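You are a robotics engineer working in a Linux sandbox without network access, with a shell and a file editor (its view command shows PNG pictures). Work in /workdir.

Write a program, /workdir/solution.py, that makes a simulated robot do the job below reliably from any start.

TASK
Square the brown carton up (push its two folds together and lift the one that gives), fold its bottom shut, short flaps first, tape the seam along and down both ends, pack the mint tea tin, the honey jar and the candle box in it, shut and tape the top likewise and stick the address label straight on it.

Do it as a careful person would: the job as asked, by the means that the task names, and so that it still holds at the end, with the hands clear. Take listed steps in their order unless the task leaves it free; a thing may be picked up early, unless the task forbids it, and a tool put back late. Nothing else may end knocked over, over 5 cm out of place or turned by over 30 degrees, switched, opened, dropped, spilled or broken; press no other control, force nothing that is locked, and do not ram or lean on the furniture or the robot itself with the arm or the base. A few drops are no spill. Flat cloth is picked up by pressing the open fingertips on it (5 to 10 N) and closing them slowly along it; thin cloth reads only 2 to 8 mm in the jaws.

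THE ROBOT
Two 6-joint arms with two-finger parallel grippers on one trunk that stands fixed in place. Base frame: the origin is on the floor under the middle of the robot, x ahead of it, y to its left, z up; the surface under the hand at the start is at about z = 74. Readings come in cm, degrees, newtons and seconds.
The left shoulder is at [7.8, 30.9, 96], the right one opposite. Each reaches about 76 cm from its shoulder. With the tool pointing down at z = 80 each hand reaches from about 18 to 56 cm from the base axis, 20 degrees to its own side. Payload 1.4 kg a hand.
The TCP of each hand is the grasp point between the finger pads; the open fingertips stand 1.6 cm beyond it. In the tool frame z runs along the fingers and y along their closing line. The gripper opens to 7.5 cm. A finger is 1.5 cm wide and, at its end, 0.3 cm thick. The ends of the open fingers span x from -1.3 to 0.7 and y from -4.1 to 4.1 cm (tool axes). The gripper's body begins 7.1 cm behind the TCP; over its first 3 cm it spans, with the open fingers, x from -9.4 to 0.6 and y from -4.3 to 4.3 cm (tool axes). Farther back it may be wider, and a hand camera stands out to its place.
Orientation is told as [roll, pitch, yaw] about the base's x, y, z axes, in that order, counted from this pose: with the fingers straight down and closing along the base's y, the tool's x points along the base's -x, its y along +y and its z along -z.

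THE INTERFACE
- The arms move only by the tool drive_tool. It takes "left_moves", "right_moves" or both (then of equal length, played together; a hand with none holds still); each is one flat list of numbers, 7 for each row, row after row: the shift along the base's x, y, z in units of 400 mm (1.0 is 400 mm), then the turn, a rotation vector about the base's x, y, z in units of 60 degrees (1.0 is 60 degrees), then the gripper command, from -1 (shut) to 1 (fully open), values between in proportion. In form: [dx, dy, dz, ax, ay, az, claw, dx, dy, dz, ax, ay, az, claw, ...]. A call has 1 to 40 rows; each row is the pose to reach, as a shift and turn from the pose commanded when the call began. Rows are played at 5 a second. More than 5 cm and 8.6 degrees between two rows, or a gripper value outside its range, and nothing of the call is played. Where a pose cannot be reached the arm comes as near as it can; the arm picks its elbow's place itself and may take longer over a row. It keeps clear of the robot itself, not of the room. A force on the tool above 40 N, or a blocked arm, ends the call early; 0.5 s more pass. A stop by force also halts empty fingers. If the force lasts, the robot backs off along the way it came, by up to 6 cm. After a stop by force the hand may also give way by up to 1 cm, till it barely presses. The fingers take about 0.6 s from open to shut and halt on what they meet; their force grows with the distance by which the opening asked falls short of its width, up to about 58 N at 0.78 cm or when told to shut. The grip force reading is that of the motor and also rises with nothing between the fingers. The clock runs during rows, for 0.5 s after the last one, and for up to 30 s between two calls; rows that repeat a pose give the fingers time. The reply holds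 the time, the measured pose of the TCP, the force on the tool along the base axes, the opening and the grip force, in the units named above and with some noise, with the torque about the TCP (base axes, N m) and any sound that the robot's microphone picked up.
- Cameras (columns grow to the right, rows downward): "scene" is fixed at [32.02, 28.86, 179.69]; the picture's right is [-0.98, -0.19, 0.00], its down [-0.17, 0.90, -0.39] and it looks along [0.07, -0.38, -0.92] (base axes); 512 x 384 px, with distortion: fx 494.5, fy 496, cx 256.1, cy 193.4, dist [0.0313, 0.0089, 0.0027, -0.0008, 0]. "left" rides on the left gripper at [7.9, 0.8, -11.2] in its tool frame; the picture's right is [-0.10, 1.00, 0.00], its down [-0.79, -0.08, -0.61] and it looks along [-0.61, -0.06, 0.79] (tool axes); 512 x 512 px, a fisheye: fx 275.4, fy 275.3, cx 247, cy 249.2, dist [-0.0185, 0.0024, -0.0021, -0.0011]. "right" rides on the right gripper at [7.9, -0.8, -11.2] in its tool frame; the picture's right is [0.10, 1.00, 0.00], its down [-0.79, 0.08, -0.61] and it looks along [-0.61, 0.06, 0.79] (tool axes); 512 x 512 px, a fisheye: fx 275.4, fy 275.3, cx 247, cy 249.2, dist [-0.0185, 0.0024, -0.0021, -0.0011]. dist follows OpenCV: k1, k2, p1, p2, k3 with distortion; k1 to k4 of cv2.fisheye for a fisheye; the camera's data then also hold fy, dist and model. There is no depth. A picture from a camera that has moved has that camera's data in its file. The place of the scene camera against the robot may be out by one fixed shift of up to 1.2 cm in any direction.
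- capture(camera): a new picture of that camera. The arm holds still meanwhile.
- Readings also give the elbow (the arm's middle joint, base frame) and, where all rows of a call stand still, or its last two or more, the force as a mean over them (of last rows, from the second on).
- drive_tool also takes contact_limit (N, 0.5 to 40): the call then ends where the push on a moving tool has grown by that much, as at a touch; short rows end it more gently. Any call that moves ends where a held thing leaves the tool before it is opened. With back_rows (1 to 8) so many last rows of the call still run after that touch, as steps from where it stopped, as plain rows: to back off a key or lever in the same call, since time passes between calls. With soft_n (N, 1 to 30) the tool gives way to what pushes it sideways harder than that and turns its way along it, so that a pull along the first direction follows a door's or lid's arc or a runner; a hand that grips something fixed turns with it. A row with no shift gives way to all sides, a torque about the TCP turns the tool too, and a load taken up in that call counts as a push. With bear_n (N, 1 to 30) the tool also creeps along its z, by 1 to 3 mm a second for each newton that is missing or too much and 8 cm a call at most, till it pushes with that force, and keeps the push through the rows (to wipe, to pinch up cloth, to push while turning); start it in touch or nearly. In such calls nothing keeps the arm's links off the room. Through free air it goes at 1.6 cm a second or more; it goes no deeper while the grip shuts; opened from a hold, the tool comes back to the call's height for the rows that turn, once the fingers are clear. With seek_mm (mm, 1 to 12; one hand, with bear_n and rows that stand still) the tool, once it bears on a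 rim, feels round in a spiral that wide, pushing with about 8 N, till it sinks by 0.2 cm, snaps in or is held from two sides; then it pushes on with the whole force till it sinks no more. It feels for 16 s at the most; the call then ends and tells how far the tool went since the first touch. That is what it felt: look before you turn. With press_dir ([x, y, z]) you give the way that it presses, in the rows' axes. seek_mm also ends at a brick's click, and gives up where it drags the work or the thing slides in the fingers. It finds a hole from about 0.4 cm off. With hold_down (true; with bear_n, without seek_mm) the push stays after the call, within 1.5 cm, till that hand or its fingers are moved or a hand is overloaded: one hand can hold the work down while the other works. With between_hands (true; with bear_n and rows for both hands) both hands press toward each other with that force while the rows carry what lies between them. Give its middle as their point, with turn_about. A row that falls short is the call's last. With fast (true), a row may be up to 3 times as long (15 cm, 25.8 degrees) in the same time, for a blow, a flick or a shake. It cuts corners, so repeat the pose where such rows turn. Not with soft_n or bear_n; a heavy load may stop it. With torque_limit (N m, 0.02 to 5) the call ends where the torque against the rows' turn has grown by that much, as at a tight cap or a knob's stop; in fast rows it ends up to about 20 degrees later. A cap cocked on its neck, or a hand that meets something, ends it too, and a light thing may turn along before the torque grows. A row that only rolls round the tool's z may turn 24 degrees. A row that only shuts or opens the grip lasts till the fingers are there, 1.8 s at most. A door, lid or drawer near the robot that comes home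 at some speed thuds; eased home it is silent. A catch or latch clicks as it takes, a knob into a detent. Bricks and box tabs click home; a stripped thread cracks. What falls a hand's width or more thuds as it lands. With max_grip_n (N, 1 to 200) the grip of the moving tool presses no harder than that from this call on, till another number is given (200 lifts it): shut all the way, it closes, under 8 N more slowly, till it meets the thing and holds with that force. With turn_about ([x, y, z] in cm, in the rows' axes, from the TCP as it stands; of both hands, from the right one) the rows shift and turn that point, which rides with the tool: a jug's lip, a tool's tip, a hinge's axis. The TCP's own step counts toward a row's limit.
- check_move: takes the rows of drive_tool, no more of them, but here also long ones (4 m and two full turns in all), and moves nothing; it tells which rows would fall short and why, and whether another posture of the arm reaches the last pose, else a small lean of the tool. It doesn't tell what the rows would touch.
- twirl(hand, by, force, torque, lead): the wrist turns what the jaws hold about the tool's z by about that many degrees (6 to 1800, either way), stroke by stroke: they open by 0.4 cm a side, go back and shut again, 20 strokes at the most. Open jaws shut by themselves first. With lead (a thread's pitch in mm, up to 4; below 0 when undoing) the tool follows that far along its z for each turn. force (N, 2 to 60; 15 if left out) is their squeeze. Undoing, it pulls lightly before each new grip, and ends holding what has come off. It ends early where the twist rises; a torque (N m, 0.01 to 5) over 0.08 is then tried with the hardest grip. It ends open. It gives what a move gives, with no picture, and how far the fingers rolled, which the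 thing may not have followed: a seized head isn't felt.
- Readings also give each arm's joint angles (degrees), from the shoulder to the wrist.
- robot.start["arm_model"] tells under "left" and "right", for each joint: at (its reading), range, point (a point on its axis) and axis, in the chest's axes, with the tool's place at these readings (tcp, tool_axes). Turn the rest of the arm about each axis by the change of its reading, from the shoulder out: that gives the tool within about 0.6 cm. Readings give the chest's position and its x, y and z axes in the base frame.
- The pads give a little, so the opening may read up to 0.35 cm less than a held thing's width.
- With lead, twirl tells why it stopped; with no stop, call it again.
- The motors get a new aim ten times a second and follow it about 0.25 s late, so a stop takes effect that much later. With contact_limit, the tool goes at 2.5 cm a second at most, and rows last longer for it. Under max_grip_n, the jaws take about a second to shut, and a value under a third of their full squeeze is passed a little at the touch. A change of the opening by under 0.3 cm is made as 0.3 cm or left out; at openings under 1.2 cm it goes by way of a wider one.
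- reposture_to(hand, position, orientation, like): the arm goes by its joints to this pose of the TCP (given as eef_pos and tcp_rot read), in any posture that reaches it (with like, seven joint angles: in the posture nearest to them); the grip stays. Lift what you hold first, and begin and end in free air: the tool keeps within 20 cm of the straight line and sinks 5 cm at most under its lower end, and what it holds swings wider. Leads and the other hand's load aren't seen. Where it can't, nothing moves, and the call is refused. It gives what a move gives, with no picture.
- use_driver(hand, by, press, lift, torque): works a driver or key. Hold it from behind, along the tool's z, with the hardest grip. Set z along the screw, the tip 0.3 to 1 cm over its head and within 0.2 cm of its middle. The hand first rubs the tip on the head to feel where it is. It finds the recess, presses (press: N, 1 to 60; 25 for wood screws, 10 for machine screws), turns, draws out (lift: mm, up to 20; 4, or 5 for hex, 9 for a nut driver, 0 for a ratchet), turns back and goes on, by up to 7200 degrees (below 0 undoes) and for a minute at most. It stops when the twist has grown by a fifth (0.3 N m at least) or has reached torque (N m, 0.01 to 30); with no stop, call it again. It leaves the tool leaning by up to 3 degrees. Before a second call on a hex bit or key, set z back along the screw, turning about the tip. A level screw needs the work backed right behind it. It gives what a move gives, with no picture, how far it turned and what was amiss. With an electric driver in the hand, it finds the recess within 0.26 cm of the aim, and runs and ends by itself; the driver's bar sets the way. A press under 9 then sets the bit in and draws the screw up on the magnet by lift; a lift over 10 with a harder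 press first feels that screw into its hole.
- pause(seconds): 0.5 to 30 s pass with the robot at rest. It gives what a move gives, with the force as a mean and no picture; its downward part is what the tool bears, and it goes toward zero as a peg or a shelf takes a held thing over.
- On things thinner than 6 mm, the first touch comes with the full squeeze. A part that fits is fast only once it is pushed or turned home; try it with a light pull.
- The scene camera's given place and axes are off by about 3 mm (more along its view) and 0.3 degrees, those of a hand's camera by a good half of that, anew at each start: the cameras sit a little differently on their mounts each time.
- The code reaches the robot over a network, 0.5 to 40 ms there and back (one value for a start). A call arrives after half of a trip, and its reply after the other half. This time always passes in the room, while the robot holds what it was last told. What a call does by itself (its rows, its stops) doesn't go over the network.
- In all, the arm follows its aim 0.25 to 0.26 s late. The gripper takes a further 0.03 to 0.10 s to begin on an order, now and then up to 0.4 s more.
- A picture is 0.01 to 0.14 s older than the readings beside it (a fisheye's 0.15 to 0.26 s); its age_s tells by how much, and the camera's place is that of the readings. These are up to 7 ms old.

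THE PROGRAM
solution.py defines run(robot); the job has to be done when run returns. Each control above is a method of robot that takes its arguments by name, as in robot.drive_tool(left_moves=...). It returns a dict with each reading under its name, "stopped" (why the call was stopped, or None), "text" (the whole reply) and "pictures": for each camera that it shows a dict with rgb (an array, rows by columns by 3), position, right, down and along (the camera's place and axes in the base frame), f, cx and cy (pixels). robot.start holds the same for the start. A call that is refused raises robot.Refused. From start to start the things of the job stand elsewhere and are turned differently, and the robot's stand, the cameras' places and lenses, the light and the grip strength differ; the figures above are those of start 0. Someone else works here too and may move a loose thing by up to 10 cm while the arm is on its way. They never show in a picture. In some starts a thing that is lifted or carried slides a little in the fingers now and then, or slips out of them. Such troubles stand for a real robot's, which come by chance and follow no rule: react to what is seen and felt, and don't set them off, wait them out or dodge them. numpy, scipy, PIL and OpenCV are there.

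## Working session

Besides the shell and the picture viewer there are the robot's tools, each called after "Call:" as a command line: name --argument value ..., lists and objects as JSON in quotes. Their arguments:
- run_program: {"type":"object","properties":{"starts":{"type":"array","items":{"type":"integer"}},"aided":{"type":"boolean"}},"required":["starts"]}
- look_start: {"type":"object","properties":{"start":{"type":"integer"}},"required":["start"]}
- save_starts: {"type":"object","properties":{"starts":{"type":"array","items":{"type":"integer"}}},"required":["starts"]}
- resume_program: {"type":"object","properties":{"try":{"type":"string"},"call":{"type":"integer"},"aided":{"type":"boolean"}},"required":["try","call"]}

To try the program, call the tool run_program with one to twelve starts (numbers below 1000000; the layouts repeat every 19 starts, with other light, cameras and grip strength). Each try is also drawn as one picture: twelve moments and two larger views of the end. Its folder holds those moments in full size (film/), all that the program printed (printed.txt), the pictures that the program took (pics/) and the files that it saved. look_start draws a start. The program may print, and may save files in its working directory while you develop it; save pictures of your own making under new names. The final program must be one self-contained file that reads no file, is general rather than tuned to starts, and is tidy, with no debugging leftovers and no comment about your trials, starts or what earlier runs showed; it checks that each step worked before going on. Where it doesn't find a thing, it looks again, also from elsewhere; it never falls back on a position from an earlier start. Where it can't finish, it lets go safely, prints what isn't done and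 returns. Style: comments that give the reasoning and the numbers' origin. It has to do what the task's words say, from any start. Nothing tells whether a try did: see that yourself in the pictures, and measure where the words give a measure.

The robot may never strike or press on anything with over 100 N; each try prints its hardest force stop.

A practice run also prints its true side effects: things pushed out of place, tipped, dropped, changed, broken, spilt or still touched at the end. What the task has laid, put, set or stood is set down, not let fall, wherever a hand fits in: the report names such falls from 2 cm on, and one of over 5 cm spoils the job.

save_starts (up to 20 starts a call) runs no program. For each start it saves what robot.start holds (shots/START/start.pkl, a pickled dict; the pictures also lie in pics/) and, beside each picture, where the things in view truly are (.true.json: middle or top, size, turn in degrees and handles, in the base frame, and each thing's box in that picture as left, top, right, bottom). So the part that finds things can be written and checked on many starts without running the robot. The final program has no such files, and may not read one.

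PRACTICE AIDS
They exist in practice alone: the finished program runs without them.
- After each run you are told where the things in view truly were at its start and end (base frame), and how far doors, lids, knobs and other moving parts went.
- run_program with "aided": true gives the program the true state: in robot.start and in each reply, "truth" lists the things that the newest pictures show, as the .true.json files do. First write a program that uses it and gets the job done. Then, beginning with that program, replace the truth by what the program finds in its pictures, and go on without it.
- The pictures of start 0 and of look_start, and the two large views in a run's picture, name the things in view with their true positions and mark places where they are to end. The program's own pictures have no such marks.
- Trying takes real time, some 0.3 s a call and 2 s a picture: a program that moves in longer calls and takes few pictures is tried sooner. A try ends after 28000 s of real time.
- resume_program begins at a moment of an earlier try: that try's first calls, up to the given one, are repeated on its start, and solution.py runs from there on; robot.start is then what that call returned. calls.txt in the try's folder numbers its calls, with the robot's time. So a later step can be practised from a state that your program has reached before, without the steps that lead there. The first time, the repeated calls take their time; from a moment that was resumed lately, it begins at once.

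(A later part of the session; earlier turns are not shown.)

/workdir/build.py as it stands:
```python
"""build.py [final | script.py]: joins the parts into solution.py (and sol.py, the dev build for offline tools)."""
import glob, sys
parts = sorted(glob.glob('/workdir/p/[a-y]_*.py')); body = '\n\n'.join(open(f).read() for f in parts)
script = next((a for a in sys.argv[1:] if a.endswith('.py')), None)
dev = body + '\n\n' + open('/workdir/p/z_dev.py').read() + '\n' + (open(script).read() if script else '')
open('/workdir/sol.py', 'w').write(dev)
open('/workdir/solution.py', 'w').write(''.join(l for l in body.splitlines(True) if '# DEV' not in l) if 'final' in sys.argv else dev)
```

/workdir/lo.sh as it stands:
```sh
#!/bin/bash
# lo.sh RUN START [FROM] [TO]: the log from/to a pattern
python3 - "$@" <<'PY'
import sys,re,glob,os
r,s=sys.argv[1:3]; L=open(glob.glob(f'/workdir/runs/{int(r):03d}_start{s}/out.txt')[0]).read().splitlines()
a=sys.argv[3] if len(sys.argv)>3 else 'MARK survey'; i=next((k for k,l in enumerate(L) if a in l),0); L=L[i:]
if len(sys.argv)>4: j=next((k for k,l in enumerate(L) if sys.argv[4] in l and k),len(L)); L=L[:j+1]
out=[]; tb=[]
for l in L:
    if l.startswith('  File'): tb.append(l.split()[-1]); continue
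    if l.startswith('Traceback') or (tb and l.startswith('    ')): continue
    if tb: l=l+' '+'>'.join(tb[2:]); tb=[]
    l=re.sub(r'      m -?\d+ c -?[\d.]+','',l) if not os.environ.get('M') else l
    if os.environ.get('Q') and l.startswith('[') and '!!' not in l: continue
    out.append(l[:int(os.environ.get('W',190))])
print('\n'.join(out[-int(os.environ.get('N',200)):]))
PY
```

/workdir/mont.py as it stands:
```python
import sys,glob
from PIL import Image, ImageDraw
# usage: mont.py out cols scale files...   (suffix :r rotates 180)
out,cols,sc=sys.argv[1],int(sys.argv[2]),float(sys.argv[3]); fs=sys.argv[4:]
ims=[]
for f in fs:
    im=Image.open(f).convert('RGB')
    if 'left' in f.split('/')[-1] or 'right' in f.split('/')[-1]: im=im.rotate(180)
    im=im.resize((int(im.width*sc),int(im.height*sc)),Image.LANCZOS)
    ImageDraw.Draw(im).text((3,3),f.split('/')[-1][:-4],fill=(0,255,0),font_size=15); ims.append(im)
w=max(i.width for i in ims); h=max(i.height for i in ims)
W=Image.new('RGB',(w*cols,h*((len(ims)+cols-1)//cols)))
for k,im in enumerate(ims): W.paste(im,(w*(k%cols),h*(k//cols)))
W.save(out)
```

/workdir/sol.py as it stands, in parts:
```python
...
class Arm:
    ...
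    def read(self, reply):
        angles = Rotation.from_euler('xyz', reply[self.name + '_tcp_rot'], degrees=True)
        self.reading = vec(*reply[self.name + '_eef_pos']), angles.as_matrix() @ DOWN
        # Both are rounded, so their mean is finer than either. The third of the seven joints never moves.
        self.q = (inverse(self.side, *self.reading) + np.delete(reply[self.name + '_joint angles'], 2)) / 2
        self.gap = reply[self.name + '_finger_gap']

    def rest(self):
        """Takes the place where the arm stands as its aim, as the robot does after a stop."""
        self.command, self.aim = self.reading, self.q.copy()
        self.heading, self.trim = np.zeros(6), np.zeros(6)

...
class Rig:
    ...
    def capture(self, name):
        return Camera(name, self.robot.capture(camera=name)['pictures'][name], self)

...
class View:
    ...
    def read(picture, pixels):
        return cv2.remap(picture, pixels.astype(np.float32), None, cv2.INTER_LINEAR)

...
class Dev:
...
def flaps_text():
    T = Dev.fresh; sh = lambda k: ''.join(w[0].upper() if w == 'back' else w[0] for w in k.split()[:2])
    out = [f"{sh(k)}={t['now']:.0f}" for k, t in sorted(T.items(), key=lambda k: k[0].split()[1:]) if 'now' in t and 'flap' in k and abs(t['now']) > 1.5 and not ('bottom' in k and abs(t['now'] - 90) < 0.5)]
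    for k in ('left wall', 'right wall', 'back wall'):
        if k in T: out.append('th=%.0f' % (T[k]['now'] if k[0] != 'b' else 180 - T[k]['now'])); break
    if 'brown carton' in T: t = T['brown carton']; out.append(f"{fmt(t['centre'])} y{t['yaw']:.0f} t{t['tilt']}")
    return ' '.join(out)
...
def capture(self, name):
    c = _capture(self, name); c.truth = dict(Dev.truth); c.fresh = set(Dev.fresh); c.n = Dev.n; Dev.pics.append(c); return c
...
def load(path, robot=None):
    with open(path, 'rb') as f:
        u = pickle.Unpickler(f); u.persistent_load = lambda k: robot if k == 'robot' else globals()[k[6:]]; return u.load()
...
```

```bash
cd /workdir && N=900 W=200 ./lo.sh 92 5 "MARK square" | head -95
```

```text
MARK square call 162 cpu 24 clock None
  tips left cost 85 [[0.16, -0.62, -0.77], [0.11, -0.33, -0.94]]
  tips right cost 56 [[0.35, 0.68, -0.64], [0.11, 0.33, -0.94]]
  tips left cost 83 [[0.28, -0.2, -0.94], [0.28, -0.2, -0.94]]
  tips right cost 44 [[0.35, 0.68, -0.64], [0.11, 0.33, -0.94]]
[163] l 30.2 -11.2 98.7 e -0.6 0.0 -0.6 F 1 -3 -0 | fb=-15 Bb=-13 th=90 31.1 -27.7 86.4 y-59 t90
[164] l 30.1 -11.2 98.7 e -0.4 0.3 -0.3 F 0 -1 -2 | fb=-15 Bb=-13 th=90 31.1 -27.7 86.4 y-59 t90
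[165] l 30.1 -11.2 98.7 e 0.0 0.1 0.5 F -1 2 -3 | fb=-15 Bb=-13 th=90 31.1 -27.7 86.4 y-59 t90
[166] l 30.1 -11.2 98.7 e -0.0 0.1 0.3 F 3 -6 3 | fb=-15 Bb=-13 th=90 31.1 -27.7 86.4 y-59 t90
[167] r 43.5 -36.2 98.0 e 0.2 0.0 -0.2 F -3 3 -2 | fb=-15 Bb=-13 th=90 31.1 -27.7 86.4 y-59 t90
[168] r 43.5 -36.2 98.0 e 0.2 0.0 -0.2 F -1 3 -2 | fb=-15 Bb=-13 th=90 31.1 -27.7 86.4 y-59 t90
[169] r 43.5 -36.2 98.0 e 0.0 -0.1 -0.2 F -1 2 -1 | fb=-15 Bb=-13 th=90 31.1 -27.7 86.4 y-59 t90
[170] r 43.5 -36.2 98.0 e 0.1 -0.1 -0.2 F 1 0 -0 | fb=-15 Bb=-13 th=90 31.1 -27.7 86.4 y-59 t90
[171] l 30.8 -11.7 96.4 e 0.8 -0.0 0.1 F -1 -0 2 | r 44.4 -34.5 96.4 e -0.5 -0.0 0.2 F 4 -5 1 | fb=-15 Bb=-13 th=90 31.1 -27.7 86.4 y-59 t90
[172] l 31.6 -13.1 96.8 e -0.1 -0.4 0.3 F -4 8 -3 | r 43.6 -33.1 96.8 e 0.1 -0.3 0.0 F -0 1 1 | lb=2 fb=-15 Bb=-13 th=90 31.2 -27.8 86.4 y-59 t90
[173] l 32.4 -14.6 96.7 e -0.3 0.3 0.1 F -4 6 0 | r 42.8 -31.6 96.7 e 0.2 -0.2 0.0 F 1 -2 2 | rb=12 lb=14 fb=-15 Bb=-13 th=87 30.9 -27.1 86.4 y-59 t90
[174] l 33.2 -15.9 96.2 e -0.2 0.0 -0.1 F -5 10 -0 | r 42.1 -30.3 96.2 e 0.3 -0.1 0.0 F 7 -7 2 | rb=29 lb=34 fb=-15 Bb=-13 th=87 31.0 -27.0 86.4 y-59 t90
[175] l 33.8 -17.2 95.3 e -0.2 0.0 -0.4 F -2 2 5 | r 41.4 -29.1 95.3 e 0.3 -0.2 0.1 F 6 -6 3 | rb=45 lb=54 fb=-15 Bb=-13 th=87 31.0 -27.0 86.4 y-59 t90
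[176] l 34.4 -18.1 94.0 e -0.2 0.3 -0.3 F -6 9 0 | r 40.9 -28.1 94.1 e 0.2 -0.2 -0.1 F 6 -5 4 | rb=64 lb=69 fb=-15 Bb=-13 th=87 30.9 -27.1 86.4 y-59 t90
[177] l 34.7 -18.7 92.5 e -0.3 0.5 -0.4 F -2 2 5 | r 40.5 -27.5 92.5 e -0.1 -0.0 0.1 F 5 -6 3 | rb=80 lb=86 fb=-15 Bb=-13 th=87 30.9 -27.1 86.4 y-59 t90
[178] l 34.8 -18.9 90.9 e 0.7 0.1 -0.2 F -4 8 -0 | r 40.4 -27.3 90.9 e -1.4 0.7 -0.3 F 4 -2 2 | lb=99 rb=99 fb=-15 Bb=-13 th=88 31.0 -27.1 86.4 y-59 t90
[179] l 34.7 -18.8 89.3 e 0.3 -0.4 0.5 F -3 8 1 | r 40.5 -27.4 89.3 e -0.2 0.2 0.1 F 4 -1 3 | rb=111 lb=107 fb=-15 Bb=-13 th=88 31.0 -27.1 86.4 y-59 t90
[180] l 34.4 -18.2 87.7 e 0.1 -0.3 -0.0 F -4 6 0 | r 40.8 -28.0 87.7 e -0.2 -0.0 0.1 F 2 -0 2 | rb=127 lb=125 fb=-15 Bb=-13 th=88 31.0 -27.1 86.4 y-59 t90
[181] l 33.9 -17.3 86.4 e -0.0 -0.1 0.1 F -2 4 0 | r 41.3 -28.9 86.4 e -0.0 -0.2 -0.2 F -6 2 0 | rb=146 lb=140 fb=-15 Bb=-13 th=87 31.0 -27.1 86.4 y-59 t90
[182] l 33.3 -16.1 85.5 e 0.3 -0.4 0.6 F -5 5 0 | r 42.0 -30.1 85.5 e 0.3 0.3 0.3 F -3 2 2 | rb=158 lb=148 fb=-15 Bb=-13 th=85 31.2 -26.7 86.4 y-58 t90
[184] l 34.7 -18.7 92.4 e -0.0 0.1 0.2 F 1 -2 -1 | r 40.5 -27.5 92.4 e 0.1 0.1 -0.1 F -4 3 -1 | rb=98 lb=98 fb=-15 Bb=-13 th=87 31.3 -27.0 86.4 y-59 t90
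[185] l 33.8 -18.2 95.5 e 0.1 -0.2 0.3 F 2 -3 -1 | rb=98 lb=98 fb=-15 Bb=-13 th=87 31.3 -27.0 86.4 y-59 t90
[186] r 41.2 -28.2 95.1 e 0.2 -0.0 -0.0 F -4 4 -1 | rb=98 lb=98 fb=-15 Bb=-13 th=87 31.3 -27.0 86.4 y-59 t90
[187] l 39.3 -9.5 104.0 e 0.3 0.2 0.0 F -6 4 -5 | rb=98 fb=-15 Bb=-13 lb=98 th=87 31.3 -27.0 86.4 y-59 t90
[189] r 30.1 -27.1 104.2 e -0.1 0.0 0.2 F 2 -0 2 | fb=-15 Bb=-13 lb=98 rb=98 th=87 31.3 -27.0 86.4 y-59 t90
  LOOK carton 37.8 -22.6 -61.2 skew 88 moved 0.2 0.5 -2.3 score 0.42 err -0.5 -0.1 0.0 -2.2
  FLAPS left 99 (0.64) right 94 (0.57) | true fb=-15 Bb=-13 lb=98 rb=98 th=87 31.3 -27.0 86.4 y-59 t90
  tips right cost 34 [[0.65, 0.57, -0.5], [0.65, 0.57, -0.5]]
  tips left cost 10 [[-0.1, -0.98, -0.17], [0.1, -0.86, -0.5]]
  tips right cost 4 [[0.33, 0.37, -0.87], [0.33, 0.37, -0.87]]
  tips left cost 6 [[-0.0, -0.94, -0.34], [0.16, -0.75, -0.64]]
[192] r 27.1 -28.7 98.2 e -0.1 0.0 -0.1 F 1 0 3 | fb=-15 Bb=-13 lb=98 rb=98 th=87 31.3 -27.0 86.4 y-59 t90
[193] l 47.7 -15.1 96.9 e -0.2 0.1 -0.4 F -9 4 -0 | Bb=-13 fb=-15 lb=98 rb=98 th=87 31.3 -27.0 86.4 y-59 t90
[194] l 47.7 -15.1 96.9 e -0.1 -0.0 0.3 F -8 5 -1 | Bb=-13 fb=-15 lb=98 rb=98 th=87 31.3 -27.0 86.4 y-59 t90
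[195] l 47.7 -15.1 96.9 e 0.0 -0.1 0.0 F -9 5 -0 | Bb=-13 fb=-15 lb=98 rb=98 th=87 31.3 -27.0 86.4 y-59 t90
[196] r 27.9 -27.8 96.1 e -0.2 -0.0 0.1 F -1 -2 2 | l 47.7 -17.5 96.1 e -0.1 0.1 -0.3 F -10 5 -0 | Bb=-13 fb=-15 lb=98 rb=98 th=87 31.3 -27.0 86.4 y-59 t90
[197] r 29.2 -27.1 96.8 e 0.1 0.1 -0.0 F -3 1 -2 | l 46.5 -18.2 96.8 e 0.2 -0.0 -0.1 F 9 -6 -0 | Bb=-12 fb=-15 lb=98 rb=98 th=87 31.3 -27.0 86.4 y-59 t90
[198] r 30.6 -26.3 97.2 e 0.1 0.0 0.0 F -7 -1 -4 | l 45.0 -18.9 97.2 e -0.7 -0.5 0.1 F 11 -4 -0 | fb=5 Bb=4 lb=96 rb=96 th=87 30.4 -27.5 86.4 y-65 t90
[199] r 32.0 -25.5 97.1 e -0.3 -0.0 -0.1 F -7 -2 -1 | l 43.6 -19.7 97.1 e 0.0 0.2 -0.2 F 11 -4 0 | fb=16 Bb=12 lb=95 rb=96 th=87 30.4 -27.2 86.4 y-65 t90
[200] r 33.4 -24.7 96.5 e -0.4 -0.2 -0.2 F -9 -2 1 | l 42.2 -20.5 96.5 e 1.4 0.7 -0.5 F 5 2 -1 | Bb=15 fb=31 lb=95 rb=96 th=87 30.4 -27.2 86.4 y-66 t90
[201] r 34.6 -24.1 95.6 e -0.4 -0.2 -0.6 F -4 -4 6 | l 41.0 -21.1 95.6 e 2.1 1.0 -0.3 F -1 10 0 | Bb=19 fb=52 lb=95 rb=96 ft=2 th=87 30.2 -27.3 86.4 y-66 t90
[202] r 35.5 -23.6 94.3 e -0.0 -0.3 -0.6 F -1 -2 3 | l 40.1 -21.6 94.3 e -1.2 -0.4 -0.7 F 0 2 4 | Bb=3 fb=48 lb=94 rb=96 th=87 24.8 -30.4 86.4 y-62 t90
[203] r 36.1 -23.3 92.8 e 0.3 -0.2 0.1 F -0 -1 4 | l 39.6 -21.9 92.8 e -2.5 0.2 -1.3 F 4 -4 1 | rb=96 lb=89 fb=49 Bt=2 th=88 24.0 -32.3 86.4 y-53 t90
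[204] r 36.3 -23.2 91.7 e 0.4 -0.2 0.2 F -0 -1 7 | l 39.4 -22.0 91.7 e -0.6 0.7 -2.0 F 0 1 2 | rb=96 lb=89 fb=57 Bt=2 th=88 24.2 -32.1 86.4 y-54 t90
[206] r 33.9 -24.5 96.2 e 0.1 0.2 0.1 F 1 2 -3 | l 41.8 -20.7 96.2 e 0.2 0.2 -0.4 F 8 -6 1 | fb=34 lb=89 rb=96 Bt=2 th=87 24.8 -31.7 86.4 y-52 t90
[207] r 32.4 -25.4 98.7 e 0.2 0.1 0.1 F 0 2 -3 | fb=34 lb=89 rb=96 Bt=2 th=87 24.8 -31.7 86.4 y-52 t90
[208] l 43.0 -19.0 98.1 e 0.2 -0.1 -0.1 F 0 0 -2 | fb=34 lb=89 rb=96 Bt=2 th=87 24.8 -31.7 86.4 y-52 t90
[209] l 40.9 -7.7 103.0 e 0.1 0.0 0.1 F 0 -1 -2 | fb=34 lb=89 rb=96 Bt=2 th=87 24.8 -31.7 86.4 y-52 t90
[211] r 31.4 -32.7 100.8 e -0.0 -0.0 -0.0 F -1 4 -2 | fb=34 rb=96 lb=89 Bt=2 th=87 24.8 -31.7 86.4 y-52 t90
  LOOK carton 30.7 -26.4 -52.4 skew 86 moved -7.1 -3.8 8.8 score 0.30 err -0.4 -0.0 0.0 -0.4
  FLAPS near 36 (0.43) far -2 (0.52) | true fb=34 rb=96 lb=89 Bt=2 th=87 24.8 -31.7 86.4 y-52 t90
  tips right cost 33 [[0.52, 0.56, -0.64], [0.59, 0.73, -0.34]]
  tips left cost 2 [[-0.1, -0.86, -0.5], [-0.1, -0.86, -0.5]]
  tips right cost 1 [[0.28, 0.2, -0.94], [0.28, 0.2, -0.94]]
  tips left cost 2 [[-0.1, -0.86, -0.5], [-0.1, -0.86, -0.5]]
[214] r 24.9 -30.3 99.4 e 0.1 0.1 0.1 F 3 -2 1 | fb=34 lb=89 rb=96 Bt=2 th=87 24.8 -31.7 86.4 y-52 t90
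[215] r 24.9 -30.3 99.4 e -0.2 0.1 -0.1 F 2 -3 2 | fb=34 lb=89 rb=96 Bt=2 th=87 24.8 -31.7 86.4 y-52 t90
[216] r 24.9 -30.3 99.4 e -0.2 0.1 -0.1 F 0 -0 1 | fb=34 lb=89 rb=96 Bt=2 th=87 24.8 -31.7 86.4 y-52 t90
[217] r 24.9 -30.3 99.4 e -0.2 -0.0 -0.1 F 3 -0 3 | fb=34 lb=89 rb=96 Bt=2 th=87 24.8 -31.7 86.4 y-52 t90
[218] l 39.2 -18.6 98.0 e -0.1 -0.0 0.1 F -5 4 -1 | fb=34 lb=89 rb=96 Bt=2 th=87 24.8 -31.7 86.4 y-52 t90
[219] r 25.6 -29.8 97.0 e 0.1 -0.2 -0.0 F -2 -1 1 | l 39.0 -20.7 96.7 e -0.1 -0.0 -0.2 F -6 7 -0 | fb=34 lb=89 rb=96 Bt=2 th=87 24.8 -31.7 86.4 y-52 t90
[220] r 26.4 -29.2 96.7 e 0.1 -0.1 0.1 F -1 -1 1 | l 37.7 -21.7 97.2 e -0.0 0.1 -0.2 F 9 -8 2 | fb=34 lb=89 rb=96 Bt=2 th=87 24.8 -31.7 86.4 y-52 t90
[221] r 27.2 -28.6 96.1 e -0.7 -0.1 -0.2 F -2 -2 3 | l 36.3 -22.7 97.1 e -1.0 -0.3 -0.2 F 9 -6 2 | Bb=8 fb=46 lb=89 rb=96 th=88 23.0 -32.2 86.4 y-55 t90
[222] r 27.8 -28.1 95.4 e -0.2 0.0 -0.4 F -3 -4 4 | l 35.0 -23.7 96.6 e 0.5 0.5 -0.4 F 10 -4 2 | Bb=10 fb=59 lb=89 rb=96 th=88 23.1 -32.3 86.4 y-55 t90
[223] r 28.4 -27.7 94.5 e -0.2 -0.0 -0.2 F -4 -3 4 | l 33.9 -24.6 95.7 e 1.1 0.6 -0.3 F 8 -2 2 | Bb=11 fb=68 lb=89 rb=96 ft=2 th=88 22.3 -32.5 86.4 y-57 t90
[224] r 28.8 -27.3 93.5 e 0.4 -0.2 -0.2 F 0 -1 2 | l 33.0 -25.3 94.4 e 0.5 -0.1 0.1 F 4 -1 2 | Bb=6 lb=89 fb=36 rb=96 ft=2 th=92 20.3 -33.6 86.3 y-68 t88
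[225] r 29.1 -27.1 92.4 e -0.1 -0.2 -0.1 F -0 -2 2 | l 32.5 -25.7 92.8 e 0.3 0.1 -1.0 F 3 2 5 | Bb=4 lb=89 fb=36 rb=95 th=92 18.8 -34.1 85.9 y-76 t88
[226] r 29.1 -27.1 91.7 e -0.2 -0.1 -0.3 F -1 -3 2 | l 32.3 -25.8 91.7 e 0.4 0.4 -0.9 F 2 2 5 | lb=89 Bb=5 fb=36 rb=95 th=92 18.6 -34.1 85.8 y-77 t88
[228] r 27.0 -28.7 96.2 e 0.0 0.1 0.1 F 0 3 -4 | l 34.5 -24.1 96.2 e 0.1 0.0 -0.3 F -6 5 -1 | Bb=3 fb=36 lb=89 rb=95 th=92 18.7 -34.1 85.8 y-77 t87
[229] r 25.8 -29.7 98.8 e 0.2 -0.0 0.1 F 1 2 -2 | Bb=3 fb=36 lb=89 rb=95 th=92 18.7 -34.1 85.8 y-77 t87
[230] l 35.9 -22.5 98.1 e 0.1 0.0 -0.2 F -0 -1 -3 | fb=36 Bb=3 lb=89 rb=95 th=92 18.7 -34.1 85.8 y-77 t87
[231] l 33.7 -12.6 104.1 e 0.0 -0.1 0.4 F 2 -2 -0 | fb=36 Bb=3 lb=89 rb=95 th=92 18.7 -34.1 85.8 y-77 t87
[233] r 25.3 -35.3 97.1 e -0.0 -0.0 0.1 F 1 -0 1 | fb=36 rb=95 Bb=3 lb=89 th=92 18.7 -34.1 85.8 y-77 t87
  LOOK carton 26.0 -31.2 -77.1 skew 91 moved -4.7 -4.7 -24.7 score 0.36 err -0.2 0.0 0.2 -0.1
  FLAPS near 33 (0.45) far 6 (0.49) | true fb=36 rb=95 Bb=3 lb=89 th=92 18.7 -34.1 85.8 y-77 t87
  tips right cost 40 [[0.46, 0.2, -0.87], [0.35, 0.54, -0.77]]
  tips left cost 13 [[-0.0, -0.94, -0.34], [0.1, -0.86, -0.5]]
  tips right cost 4 [[0.46, 0.2, -0.87], [0.33, 0.37, -0.87]]
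  tips left cost 10 [[-0.0, -0.94, -0.34], [0.1, -0.86, -0.5]]
[236] r 18.6 -33.2 99.3 e 0.1 0.1 -0.0 F 1 -1 3 | fb=36 lb=89 rb=95 Bb=3 th=92 18.7 -34.1 85.8 y-77 t87
[237] l 35.1 -26.7 97.8 e -0.2 -0.1 -0.3 F -0 -0 3 | Bb=3 fb=36 lb=89 rb=95 th=92 18.7 -34.1 85.8 y-77 t87
[238] l 35.1 -26.7 97.8 e -0.1 -0.1 -0.2 F 0 -1 2 | Bb=3 fb=36 lb=89 rb=95 th=92 18.7 -34.1 85.8 y-77 t87
[239] l 35.1 -26.7 97.8 e -0.1 -0.0 -0.4 F 1 -1 2 | Bb=3 fb=36 lb=89 rb=95 th=92 18.7 -34.1 85.8 y-77 t87
[240] l 35.0 -26.7 97.8 e -0.2 0.0 -0.7 F 2 -4 2 | Bb=3 fb=36 lb=89 rb=95 th=92 18.7 -34.1 85.8 y-77 t87
[241] r 19.7 -32.7 97.1 e -0.2 0.2 -0.0 F -1 -3 2 | l 35.1 -29.0 97.0 e 0.2 0.1 0.5 F -7 7 -1 | Bb=3 fb=36 lb=89 rb=95 th=92 18.7 -34.1 85.8 y-77 t87
[242] r 20.9 -32.5 96.7 e 0.1 -0.1 -0.1 F -3 -2 2 | l 33.4 -29.4 97.2 e 0.1 0.0 -0.0 F 6 -7 0 | Bb=3 fb=36 lb=89 rb=95 th=92 18.7 -34.1 85.8 y-77 t87
[243] r 21.9 -32.2 96.2 e -0.3 0.0 -0.2 F -2 -2 2 | l 31.8 -29.8 97.0 e -0.6 -0.2 0.5 F 8 -6 1 | Bb=10 fb=45 lb=89 rb=95 th=92 18.0 -33.9 85.3 y-81 t82
[244] r 22.8 -32.0 95.4 e -0.0 -0.1 -0.3 F -5 1 -1 | l 30.4 -30.1 96.3 e 0.7 0.1 0.8 F 8 -4 4 | Bb=13 fb=57 lb=89 rb=95 th=92 18.0 -33.9 85.3 y-81 t82
[245] r 23.6 -31.8 94.4 e -0.1 -0.3 -0.0 F -6 0 -1 | l 29.1 -30.4 95.2 e 2.0 0.1 0.9 F 8 -4 4 | Bb=15 fb=65 rb=95 lb=89 th=92 17.9 -34.0 85.3 y-81 t82
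[246] r 24.1 -31.7 93.3 e -0.1 -0.3 -0.0 F -4 -3 4 | l 28.2 -30.6 93.8 e 2.7 -0.1 1.8 F 5 3 5 | Bb=17 fb=75 lb=89 rb=95 th=91 17.8 -33.9 85.3 y-82 t82Exception ignored on flushing sys.stdout:
BrokenPipeError: [Errno 32] Broken pipe
```

```bash
cd /workdir && cat > x1.py <<'E'
def dev_main(robot):
    bench, n, _ = load('/workdir/runs/092_start5/state_square.pkl', robot); Dev.n = 201
    rig = bench.rig
    for a in rig.arms: a.read(robot.start); a.rest(); print(a.name, a.q, a.pose, a.tip, a.gap)
    for c in ('scene', 'left', 'right'): rig.capture(c)
    print(flaps_text())
    for k, t in Dev.fresh.items():
        if 'wall' in k or 'flap' in k or 'carton' in k: print(k, t.get('centre'), t.get('now'))
E
python3 build.py x1.py; cat p/k_tape.py
```

```text
# ---------------------------------------------------------------- taping

# The roller's way over the carton, in its frame: u, w, the handle's angle to the direction of travel along the seam,
# and the force along u and w. The roller's radius is 1.2 cm. Tape pays out while the handle leads; leant far back
# over the tape, the gun cuts it about 2 cm behind the roller. So it has to be moving up when it first touches.
STROKE_START = vec((15, -2.8, 125, 0, 0), (12.9, -2.0, 125, 0, 0), (12.4, -1.0, 125, -3, 0), (12.4, 0.5, 124, -4.5, 0),
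                   (12.4, 4.5, 120, -4.5, 0), (12.2, 6.6, 112, 0, 0), (10.8, 7.2, 105, 0, 0), (9.5, 6.3, 100, 0, -3), (8, 6.3, 100, -0.7, -5),
                   (2, 6.3, 100, -0.7, -5))
STROKE_SEAM = vec((-4, 6.3, 85, -0.7, -5), (-9, 6.3, 68, -0.7, -5), (-10.5, 6.5, 60, -0.7, 0), (-12.5, 7.2, 48, -0.7, 0), (-14.3, 6.8, 38, -0.7, 0),
                  (-14.3, 4, 38, 0, 0))
STROKE_END = vec((-12.4, 3.6, 38, 2, 0), (-12.4, 3, 38, 4, -0.7), (-12.4, -1.3, 38, 4, -0.7), (-12.4, -1.3, 44, 4, 0), (-12.4, -1.3, 56, 4, 0))
STROKE_AWAY = vec((-15.5, -0.5, 56, 0, 0), (-16.5, 9, 65, 0, 0))


def gun_pose(carton, u, w, lean):
    R = carton.R @ ry(lean) @ rx(90)
    return carton.at(u, 0, w) + R @ (HANDLE - ROLLER), R @ WORK_GRIP


def work_place(bench, carton, wish, give, room):
    """A place where the carton can be folded and taped: the stroke takes nearly all the range of the right wrist."""
    gone = [good.name for good in GOODS if carton.under]
    arm, space = bench.right, Space(BODY + boxes_of(bench.others('carton', GUN.name, *gone)))
    held, arm.held = arm.held, np.c_[(GUN_BALLS[:, :3] - HANDLE) @ WORK_GRIP, GUN_BALLS[:, 3]]

    def awkward(places):
        cartons = replace(carton, x=places[:, 0], y=places[:, 1], yaw=places[:, 2])
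        total = norm((places - wish) / give) ** 2
        for u, w, lean, _, _ in (STROKE_START[0], STROKE_START[4], STROKE_SEAM[4], STROKE_END[2], STROKE_END[4], STROKE_AWAY[0]):
            total = posture_cost(arm, *gun_pose(cartons, u, w, lean), HANDLE_WIDTH, space, total, room=2.5, keep=150)
        return total - norm((places - wish) / give) ** 2

    place = bench.best_place(carton, wish, give, np.vstack([balls(rectangle(0, 0, 0, LENGTH, WIDTH, 4)[:, 0], 3), room]), awkward)
    arm.held = held
    return place


def tape_seam(bench):
    """Tapes up the right end, along the seam and down the left end, while the left hand holds flaps and carton."""
    rig, left, right = bench.rig, bench.left, bench.right
    park(rig, left, bench.space())
    take_gun(bench, WORK_GRIP)
    carton = bench.look(bench.carton, left, aim=True)
    shut = replace(carton, near=90, far=90)
    top = HEIGHT / 2 + BOARD

    def roll(points):
        rows = []
        for u, w, lean, along, up in points:
            p, R = gun_pose(carton, u, w, lean)
            force = carton.R @ vec(along, 0, up)
            rows.append((p, R, np.r_[force, np.cross(carton.at(u, 0, w) - p, force)]))
        rig.move(right, *rows)
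        p, R = right.pose; print('  roller', fmt((p + R @ ((ROLLER - HANDLE) @ WORK_GRIP) - carton.at()) @ carton.R), 'want', points[-1], rig.heard)  # DEV

    def beside_gun(points):
        space = bench.space('carton').plus(work=shut.boxes())
        for u, w, lean, _, _ in points:
            space = space.beside(right, right.solve(*gun_pose(carton, u, w, lean))[0], HANDLE_WIDTH)
        return space

    def press(pose, push):
        rig.move(left, *[(*raised(pose, up), -Z * push * (1 - up / 7)) for up in np.linspace(4, 0, 9)], hold=2)

    # The open left hand presses both long flaps down, until enough tape lies on them.
    u, turn, lean, flip = grid((-7, -6, -5), range(-20, 21, 5), range(0, 61, 4), (0, 180)).T
    hold = best_pose(left, carton.at(0, 0, top) + u[:, None] * carton.R[:, 0], carton.R @ rz(turn) @ ry(-lean) @ rz(flip) @ DOWN, 6,
                     beside_gun(STROKE_START[[4, -1]]), (turn / 10) ** 2 + (lean / 30) ** 2, above=6.5)
    travel(rig, left, raised(hold, 6.5), bench.space(), gap=6)
    rig.settle(left)
    press(hold, 13)
    bench.note(shut)
    travel(rig, right, gun_pose(carton, *STROKE_START[0, :3]), bench.space())
    rig.settle(right)
    rig.heard = ''
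    roll(STROKE_START)
    left.trim = np.zeros(6)
    rig.move(left, raised(hold, 3))
    if not carton.under:
        # The empty carton is so light that the tape would drag it along, so the left hand holds it down beside the seam.
        u, way, lean, turn = grid((-7, -4, -1), range(-90, 10, 10), range(20, 66, 7), range(0, 360, 20)).T
        brace = best_pose(left, carton.at(0, 5.3, top) + u[:, None] * carton.R[:, 0], carton.R @ rz(way) @ ry(-lean) @ rz(turn) @ DOWN, 0,
                          beside_gun([STROKE_START[-1], *STROKE_SEAM[[0, 1, 3, 4]], *STROKE_END[[2, 4]]]), (u / 6) ** 2 + (lean / 40) ** 2, above=4)
        travel(rig, left, raised(brace, 4), bench.space(), gap=0)
        rig.settle(left)
        press(brace, 14)
    else:
        park(rig, left, bench.space())
    roll(STROKE_SEAM)
    rig.heard = ''
    roll(STROKE_END)
    roll(STROKE_AWAY)
    if not carton.under:
        left.trim = np.zeros(6)
        rig.move(left, raised(brace, 3))
        park(rig, left, bench.space())
    set_down(bench, right)
    check_tape(bench)


def check_tape(bench):
    """Looks at the carton from both ends. The tape is of a deeper orange than the card beside it."""
    carton, top = bench.carton, HEIGHT / 2 + BOARD
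    cameras = [bench.view(arm, carton.at(-8 * arm.side, 0, 3), bench.space(), Z - 1.2 * arm.side * carton.R[:, 0], 30) for arm in bench.rig.arms]
    views = [View(camera, bench.rig) for camera in cameras + [bench.rig.capture('scene')]]
    carton = bench.note(locate(views, carton, 4, 12, bench.others('carton'))[0])
    end = LENGTH / 2 + BOARD / 2
    parts = {'right end': grid([end], np.arange(4, -4, -0.5)), 'seam': grid(np.arange(-10, 11), [top]), 'left end': grid([-end], np.arange(4, -4, -0.5))}
    for name, spots in parts.items():
        points = np.array([[carton.at(u, v, w) for v in (-5, -1, 1, 5)] for u, w in spots])
        seen = np.array([view.sees(points.reshape(-1, 3), carton.boxes()).reshape(-1, 4).min(1) for view in views])
        deeper = np.array([view.read(view.tint, view.camera.project(points))[..., 2] @ (-0.5, 0.5, 0.5, -0.5) for view in views])
        print('  TAPE', name, ' '.join('%d' % v for v in 100 * (deeper * seen).sum(0) / (seen.sum(0) + 0.01)), seen.mean(1))  # DEV
```

Call:
resume_program --try "092_start5" --call 201 --aided true

```text
start 5: the program ran to its end; ended at 396 s after 3 calls; force stops 0; side effects: parcel back bottom is still touched; parcel front bottom is still touched; picture: runs/093_start5/film.png
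truly, at the start (base frame, cm): brown carton middle [43.8, -11.3, 74.2], turned -76.0 degrees; mint tea tin middle [36.4, 19.0, 78.0], turned 79.0 degrees; brown carton inside top [39.8, -12.3, 81.8], turned -76.0 degrees; honey jar middle [37.8, 26.3, 77.8], turned 79.0 degrees; candle box middle [39.2, 33.6, 77.1], turned 169.0 degrees; address label middle [54.4, 15.8, 81.5], turned -74.0 degrees; brown carton left bottom flap middle [35.0, -9.9, 74.8], turned to 0.0 degrees (shut 90.0, open 0.0); brown carton front bottom flap middle [35.5, -13.4, 74.2], turned to 0.0 degrees (shut 90.0, open 0.0); brown carton left wall middle [43.0, -7.9, 74.8], turned to 2.0 degrees (shut 90.0, open 0.0); brown carton left top flap middle [51.0, -6.0, 74.8], turned to 0.0 degrees (shut 90.0, open 0.0); brown carton back bottom flap middle [39.0, -27.9, 75.1], turned to 0.0 degrees (shut 90.0, open 0.0); brown carton front top flap middle [52.2, -9.3, 74.2], turned to 0.0 degrees (shut 90.0, open 0.0); brown carton back wall middle [47.4, -25.9, 75.1], turned to 178.0 degrees (shut 90.0, open 0.0); gift tray middle [37.8, 26.3, 74.7], turned 79.0 degrees; brown carton back top flap middle [55.8, -23.8, 75.1], turned to 0.0 degrees (shut 90.0, open 0.0); label feeder middle [56.9, 16.5, 77.7], turned -74.0 degrees
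truly, at the end (base frame, cm): brown carton middle [30.2, -27.3, 86.4], turned -66.0 degrees; mint tea tin middle [36.4, 19.0, 78.0], turned 79.0 degrees; brown carton inside top [37.2, -24.1, 90.6], turned -66.0 degrees; honey jar middle [37.8, 26.3, 77.8], turned 79.0 degrees; candle box middle [39.2, 33.6, 77.1], turned 169.0 degrees; address label middle [54.4, 15.8, 81.5], turned -74.0 degrees; brown carton back bottom flap middle [43.3, -22.1, 94.8], turned to 19.2 degrees (shut 90.0, open 0.0); brown carton front bottom flap middle [32.9, -26.1, 93.6], turned to 51.8 degrees (shut 90.0, open 0.0); brown carton left bottom flap middle [34.1, -17.8, 90.5], turned to 94.6 degrees (shut 90.0, open 0.0); brown carton back wall middle [44.5, -21.5, 86.4], turned to 92.6 degrees (shut 90.0, open 0.0); brown carton right bottom flap middle [40.5, -31.1, 90.4], turned to 95.7 degrees (shut 90.0, open 0.0); brown carton left wall middle [32.7, -14.2, 86.4], turned to 87.4 degrees (shut 90.0, open 0.0); brown carton right wall middle [42.0, -34.6, 86.4], turned to 87.4 degrees (shut 90.0, open 0.0); brown carton back top flap middle [44.5, -21.5, 77.8], turned to -0.0 degrees (shut 90.0, open 0.0); brown carton front top flap middle [30.4, -27.2, 77.8], turned to 2.4 degrees (shut 90.0, open 0.0); brown carton left top flap middle [32.7, -14.2, 78.2], turned to -0.8 degrees (shut 90.0, open 0.0)
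truly, parts that move: brown carton left bottom flap turns from 90 (shut) to 0 (open) degrees: 0 at the start, 0 to 148.2 on the way, 94.6 at the end; brown carton front bottom flap turns from 90 (shut) to 0 (open) degrees: 0 at the start, -29.8 to 51.8 on the way, 51.8 at the end; brown carton left wall turns from 90 (shut) to 0 (open) degrees: 2 at the start, 2 to 135 on the way, 87.4 at the end; brown carton left top flap turns from 90 (shut) to 0 (open) degrees: 0 at the start, -0.8 to 0 on the way, -0.8 at the end; brown carton back bottom flap turns from 90 (shut) to 0 (open) degrees: 0 at the start, -28 to 19.2 on the way, 19.2 at the end; brown carton front top flap turns from 90 (shut) to 0 (open) degrees: 0 at the start, 0 to 3 on the way, 2.4 at the end; brown carton back wall turns from 90 (shut) to 0 (open) degrees: 178 at the start, 45 to 178 on the way, 92.6 at the end; brown carton back top flap turns from 90 (shut) to 0 (open) degrees: 0 at the start, 0 to 1.4 on the way, -0 at the end
wall 2 cpu 1
```

```bash
cd /workdir && cat runs/093_start5/out.txt | head -8; ls runs/093_start5/pics | tail; python3 mont.py v/a.png 3 1 runs/093_start5/pics/*_scene.png runs/093_start5/pics/*_left.png runs/093_start5/pics/*_right.png
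```

```text
left [43.5 51.4 53.7 29.4 66.9 59.2] (array([ 42.6, -19. ,  96.2]), array([[-1. ,  0.1,  0.2],
       [-0.1,  0.6, -0.8],
       [-0.2, -0.8, -0.6]])) [ 43.2 -20.2  95.3] 0.0
right [-10.8  -8.7 124.5  50.6  67.1  67.6] (array([ 33.6, -24.6,  96.5]), array([[-0.3,  0.9,  0.3],
       [ 0.9,  0.2,  0.4],
       [ 0.3,  0.4, -0.9]])) [ 34.2 -24.3  95. ] 0.0
Bb=19 fb=52 lb=95 rb=96 ft=2 th=87 30.2 -27.3 86.4 y-66 t90
brown carton [30.2, -27.3, 86.4] None
240_scene.json
240_scene.png
241_left.json
241_left.png
242_right.json
242_right.png
```

View /workdir/v/a.png

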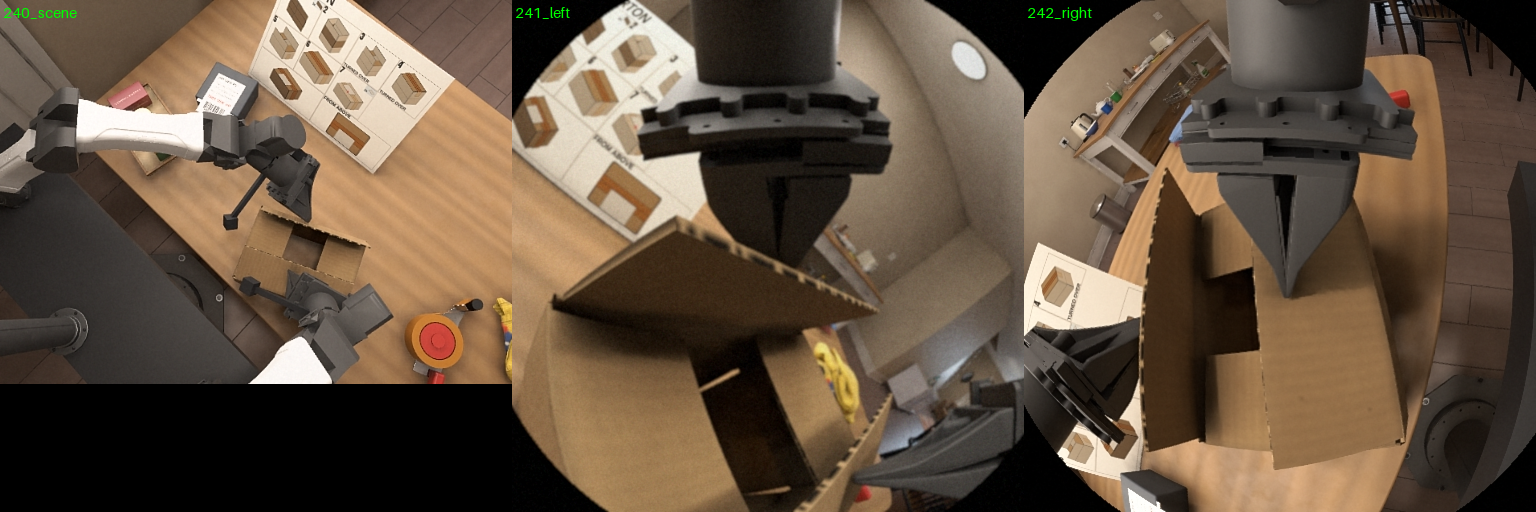

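```bash
cd /workdir && for s in 0 12; do N=900 W=170 ./lo.sh 92 $s "MARK aside" "MARK open" | grep -v "tips" | tail -16; done;  N=900 W=170 ./lo.sh 92 5 "MARK aside" "MARK open" | grep -v "tips" | tail -16
```

```text
  slack 1.0
[107] r 41.4 -49.3 74.6 e -0.1 1.8 -0.1 F -6 1 1 | l 41.1 -11.3 74.1 e 1.4 0.8 0.4 F -2 13 9 | th=2 41.5 -21.8 74.2 y-93 t0
  slack 1.0
[108] r 41.4 -49.3 74.6 e 0.1 1.4 -0.1 F -5 -8 3 | l 41.1 -11.3 74.1 e 1.1 -0.1 0.6 F -1 19 7 | th=2 41.3 -22.5 74.2 y-92 t0
[109] r 41.3 -44.9 83.2 e 0.2 -0.1 0.5 F 5 -9 2 | l 41.1 -11.3 74.1 e 1.0 -0.1 0.4 F 1 9 8 | th=40 41.2 -22.8 74.2 y-92 t0
  slack 0.0
[110] r 41.2 -30.9 87.3 e -0.1 0.3 0.1 F 5 -2 1 | l 41.1 -11.3 74.1 e 1.0 0.0 0.3 F 3 4 7 | th=105 40.8 -22.9 74.4 y-95 t1
  slack 0.2
[112] r 41.3 -45.1 83.0 e 0.0 0.1 -0.0 F -6 3 -0 | l 41.1 -11.3 74.1 e 1.1 0.1 0.5 F 1 4 2 | th=54 41.2 -22.9 74.2 y-93 t0
[113] l 41.1 -9.8 75.6 e -0.1 -0.1 -0.3 F 5 -5 -3 | th=54 41.2 -22.9 74.2 y-93 t0
[114] l 28.8 45.6 103.8 e -0.1 -0.0 0.1 F 2 1 3 | th=54 41.2 -22.9 74.2 y-93 t0
[115] r 41.3 -41.1 83.0 e 0.0 -0.1 -0.0 F -7 2 0 | th=54 40.5 -18.6 74.2 y-90 t0
[116] l 43.3 -6.1 97.5 e -0.0 -0.1 -0.1 F -6 4 -2 | th=54 40.5 -18.6 74.2 y-90 t0
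[118] r 37.2 -23.8 100.5 e 0.5 0.2 0.3 F 4 -0 2 | th=54
  LOOK carton 41.3 -22.3 -89.7 skew 56 moved 0.2 -1.8 -0.2 score 0.60 (0.21) err 0.0 0.3 0.1 0.3
MARK open call 120 cpu 17 clock None
  slack 1.1
[106] r 38.9 -39.3 74.4 e -0.1 1.4 -0.0 F -6 -1 1 | l 39.0 -1.2 74.1 e 0.2 0.3 -0.1 F -2 8 7 | th=2 36.5 -12.3 74.2 y-89 t0
  slack 1.1
[107] r 38.9 -39.3 74.4 e -0.1 1.6 -0.0 F -4 -8 2 | l 39.0 -1.2 74.1 e 0.1 0.0 -0.1 F -4 18 7 | th=2 36.5 -12.4 74.2 y-89 t0
[108] r 38.9 -34.8 83.0 e -0.1 -0.1 0.4 F 1 -6 -1 | l 39.0 -1.2 74.1 e 0.3 -0.1 -0.1 F 4 4 1 | th=38 36.6 -12.8 74.2 y-89 t0
  slack -0.0
[109] r 39.0 -20.8 87.2 e 0.1 0.2 0.2 F 0 -2 3 | l 39.0 -1.2 74.1 e 0.4 -0.0 -0.1 F 5 2 1 | th=104 36.7 -12.9 74.4 y-88 t1
  slack 0.2
[111] r 38.9 -35.0 82.8 e -0.1 0.1 -0.1 F -0 1 1 | l 39.0 -1.2 74.1 e 0.4 0.0 -0.2 F -4 3 4 | th=52 36.8 -12.9 74.2 y-88 t0
[112] l 39.0 0.3 75.6 e 0.1 0.0 0.0 F 5 -3 -2 | th=52 36.8 -12.9 74.2 y-88 t0
[113] l 27.7 46.4 103.7 e 0.1 0.1 0.1 F 3 1 2 | th=52 36.8 -12.9 74.2 y-88 t0
[114] r 38.9 -38.0 82.8 e 0.1 -0.0 -0.0 F -5 2 1 | th=52 36.8 -12.9 74.2 y-88 t0
[115] l 42.0 -3.0 97.0 e -0.0 -0.1 -0.4 F -6 2 -2 | th=52 36.8 -12.9 74.2 y-88 t0
[117] r 35.5 -22.5 100.8 e 0.0 -0.0 0.3 F 1 0 -2 | th=52
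  LOOK carton 37.1 -16.9 -88.5 skew 53 moved -1.8 0.5 1.5 score 0.53 (0.11) err -0.2 0.0 0.0 -0.5
MARK open call 119 cpu 17 clock None
  slack 1.0
[105] r 47.0 -38.8 74.3 e -0.3 1.2 -0.2 F 6 -3 -2 | l 39.0 -1.6 74.1 e 1.5 0.7 0.2 F -4 11 7 | th=2 42.6 -12.3 74.2 y-80 t0
  slack 0.9
[106] r 47.0 -38.8 74.3 e -0.5 1.4 -0.2 F 7 -11 -2 | l 39.0 -1.6 74.1 e 1.5 0.4 0.3 F -4 17 5 | th=2 42.5 -12.3 74.2 y-80 t0
[107] r 46.0 -34.4 82.9 e 0.4 -0.3 0.6 F 6 -6 1 | l 39.0 -1.6 74.1 e 0.9 -0.3 0.1 F -0 6 5 | th=42 42.2 -13.2 74.2 y-78 t0
  slack 0.2
[108] r 43.1 -20.8 87.1 e -0.0 -0.1 0.2 F 7 -0 2 | l 39.0 -1.6 74.1 e 0.9 -0.2 -0.0 F 1 2 4 | th=106 42.1 -13.4 74.3 y-79 t1
  slack 0.3
[110] r 46.1 -34.6 82.7 e -0.1 0.1 -0.1 F -6 2 1 | l 39.0 -1.6 74.1 e 1.0 -0.2 0.1 F 2 1 -0 | th=54 42.3 -13.3 74.2 y-78 t0
[111] l 38.6 -0.2 75.6 e -0.0 0.1 -0.2 F 3 -3 -4 | th=54 42.3 -13.3 74.2 y-78 t0
[112] l 28.3 47.2 104.1 e -0.1 0.1 0.3 F 1 -1 -3 | th=54 42.3 -13.3 74.2 y-78 t0
[113] r 46.7 -37.6 82.7 e 0.1 0.1 -0.1 F -8 1 1 | th=54 42.3 -13.3 74.2 y-78 t0
[114] l 43.5 -3.1 97.7 e -0.4 -0.3 -0.2 F -6 2 -1 | th=54 42.3 -13.3 74.2 y-78 t0
[116] r 38.8 -21.3 100.3 e 0.2 0.2 0.2 F 3 1 2 | th=54
  LOOK carton 43.2 -16.8 -78.1 skew 55 moved 0.9 0.7 -0.3 score 0.55 (0.14) err -0.1 0.0 -0.0 -0.1
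MARK open call 118 cpu 17 clock None
```

```bash
cd /workdir && for s in 0 4; do N=900 W=170 ./lo.sh 92 $s "MARK open" "RETRY" | grep -v "tips" | head -32; done
```

```text
MARK open call 120 cpu 17 clock None
  place carton 36.9 -21.0 -58.0 cost 0.2
[121] l 28.8 45.6 103.8 e 0.0 -0.0 0.1 F 3 1 2 | th=54
[122] r 28.6 -45.6 104.2 e 0.0 0.0 0.0 F 4 -1 3 | th=54
  hand stand the carton up left [ 5.3 45.8  0.5  3.5 35.8  0.7] (13) 10
[123] l 27.7 -22.7 88.8 e -0.1 -0.0 -0.2 F 1 0 2 | th=49
  LOOK carton 40.8 -22.4 -89.3 skew 56 moved -0.5 -0.1 0.4 score 0.56 err -0.1 0.6 0.5 0.7
[126] l 32.7 -22.8 86.3 e -0.0 0.2 -0.1 F -2 5 2 | th=49
[127] l 32.7 -22.8 86.3 e 0.2 -0.5 0.7 F -2 4 1 gap 0.29 | Bb=-10 ft=3 lt=-2 th=14
[128] l 42.4 -17.9 98.4 e -0.1 0.7 -1.3 F 6 -8 1 gap 0.29 | th=51
[129] l 42.4 -17.9 98.4 e -0.2 0.0 -0.3 F 4 -8 0 gap 0.29 | th=51
[130] l 42.4 -17.9 98.4 e -0.2 0.0 -0.3 F 2 -3 -2 gap 0.29 | th=51
[131] l 42.4 -17.9 98.4 e -0.1 0.0 -0.3 F 3 -4 -0 gap 0.29 | th=51
[132] l 42.4 -17.9 94.4 e 0.2 -0.7 1.4 F 0 -2 5 gap 0.29 | th=50
[133] l 42.4 -17.9 94.4 e 0.3 -0.7 1.4 F -0 -1 3 | th=50
[134] l 42.4 -17.9 100.4 e 0.5 -0.9 2.2 F -5 6 -3 | th=50
[135] l 31.8 -12.0 105.8 e 0.0 -0.1 -0.1 F -0 -1 -2 | th=50
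[137] r 30.5 -31.8 100.4 e -0.1 0.0 0.0 F 2 -1 0 | th=50 29.0 -21.4 86.4 y-58 t90
  LOOK carton 37.5 -22.0 -57.9 skew 51 moved 0.6 -1.1 0.1 score 0.49 (0.11) err 0.2 -0.1 0.0 0.1
  hand shear left [ 2.5 52.7  0.3  3.5] 8
  hand shear right [  0.7 -11.4  -0.1   3.5] 2
[140] l 44.6 -22.1 100.6 e 0.2 0.2 0.1 F -5 6 -3 | th=50 29.0 -21.4 86.4 y-58 t90
[141] r 30.6 -22.3 99.7 e -0.0 -0.0 0.0 F -3 -1 -3 | th=43 29.1 -18.9 86.4 y-61 t90 !! None right hand out of reach, approached as far as the arm can: row 14 (row 14: the
[142] r 30.6 -22.5 99.6 e 0.0 -0.0 -0.0 F -3 -2 -2 | th=43 29.1 -18.9 86.4 y-61 t90 !! None right hand out of reach, approached as far as the arm can: row 1 (row 1: the a
[143] r 30.6 -22.5 99.7 e -0.0 0.0 -0.0 F -4 -2 -4 | th=43 29.1 -18.9 86.4 y-61 t90 !! None right hand out of reach, approached as far as the arm can: row 1 (row 1: the a
  !! RETRY right hand out of reach, approached as far as the arm can: row 1 (row 1: the arm would meet the other arm; short by 1.1 cm and 5.0 degrees) ['square_up', 'set_
MARK open call 118 cpu 16 clock None
  place carton 36.8 -21.3 -58.6 cost 0.1
[119] l 28.4 45.4 103.9 e -0.1 0.0 -0.0 F 2 1 2 | th=53
[120] r 27.4 -45.4 103.7 e -0.1 0.0 -0.1 F 1 -2 2 | th=53
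  hand stand the carton up left [ 5.7 48.3  0.1  3.5 40.4  6.8] (31) 16
[121] l 24.2 -26.4 89.0 e -0.2 -0.3 0.1 F -0 6 3 | th=53
  LOOK carton 37.4 -24.9 -84.2 skew 55 moved -0.3 0.0 -0.1 score 0.59 err -0.5 0.2 0.2 -0.2
[124] l 29.2 -25.8 86.3 e 0.1 0.2 -0.2 F -1 7 2 | th=53
[125] l 29.2 -25.8 86.3 e 0.3 -0.5 0.7 F -1 4 2 gap 0.3 | Bb=-9 ft=3 lt=-3 th=8
[126] l 41.9 -18.3 98.4 e -0.1 0.7 -1.3 F 6 -7 1 gap 0.3 | th=46
[127] l 41.9 -18.3 98.4 e -0.1 0.2 -0.7 F 4 -4 -0 gap 0.3 | th=46
[128] l 41.9 -18.3 98.4 e -0.0 -0.0 -0.2 F -0 1 -5 gap 0.3 | th=46
[129] l 41.9 -18.3 98.4 e 0.1 -0.0 -0.0 F -2 1 -4 gap 0.3 | th=46
[130] l 41.9 -18.3 94.4 e 0.6 -0.7 2.3 F 1 -1 4 gap 0.3 | Bb=2 ft=2 th=41
[131] l 41.9 -18.3 94.4 e 0.5 -0.7 1.7 F 1 -0 2 | th=40
[132] l 41.3 -18.6 100.4 e 0.3 -0.9 2.1 F -3 6 -2 | th=40
[133] l 30.2 -12.0 106.1 e -0.0 -0.1 0.2 F 1 0 -2 | th=40
[135] r 30.8 -33.1 100.0 e -0.0 0.1 -0.1 F -1 0 2 | th=40 31.8 -18.1 86.4 y-57 t90
  LOOK carton 39.0 -20.7 -58.0 skew 44 moved 2.2 0.7 0.6 score 0.38 (0.16) err -0.2 0.2 0.0 -1.0
  hand shear left [ 2.8 55.   0.3  3.5] 9
  hand shear right [ 0.2 -5.5 -0.6  3.5] 1
[138] l 45.7 -21.3 100.6 e 0.2 0.1 -0.1 F -5 6 -1 | th=40 31.8 -18.1 86.4 y-57 t90
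[139] r 31.9 -19.4 99.7 e -0.0 -0.0 0.0 F -3 -2 -2 | th=37 32.3 -13.6 87.2 y-78 t95
  LOOK carton 40.2 -21.4 -55.9 skew 48 moved 1.2 -0.7 2.2 score 0.24 err 2.0 -2.2 -0.4 22.1
[143] l 37.0 -7.2 106.2 e 0.1 0.0 -0.2 F 6 -3 3 | th=37 32.3 -13.6 87.2 y-78 t95
[145] r 31.6 -24.0 106.8 e -0.1 0.0 -0.0 F 1 1 3 | th=37 31.2 -13.8 86.4 y-78 t90
  LOOK carton 37.1 -19.7 -77.0 skew 38 moved -1.9 1.0 -19.0 score 0.37 err 0.0 -0.3 0.0 1.0
  hand shear left [ 5.2 55.   0.9  3. ] 13
  hand shear right [-0.6  7.7 -0.5  3.5] 1
[148] l 42.3 -20.8 101.1 e -0.1 -0.1 -0.2 F -6 6 -4 | th=37 31.2 -13.8 86.4 y-78 t90
[149] r 31.4 -14.8 99.9 e 0.0 0.0 0.0 F -4 -1 -3 | th=37 31.2 -13.8 86.4 y-78 t90 !! None right hand out of reach, approached as far as the arm can: row 5 (row 5: the arm
[150] r 31.4 -14.7 100.0 e 0.0 0.0 -0.0 F -3 -2 -2 | th=37 31.2 -13.8 86.4 y-78 t90 !! None right hand out of reach, approached as far as the arm can: row 1 (row 1: the a
```

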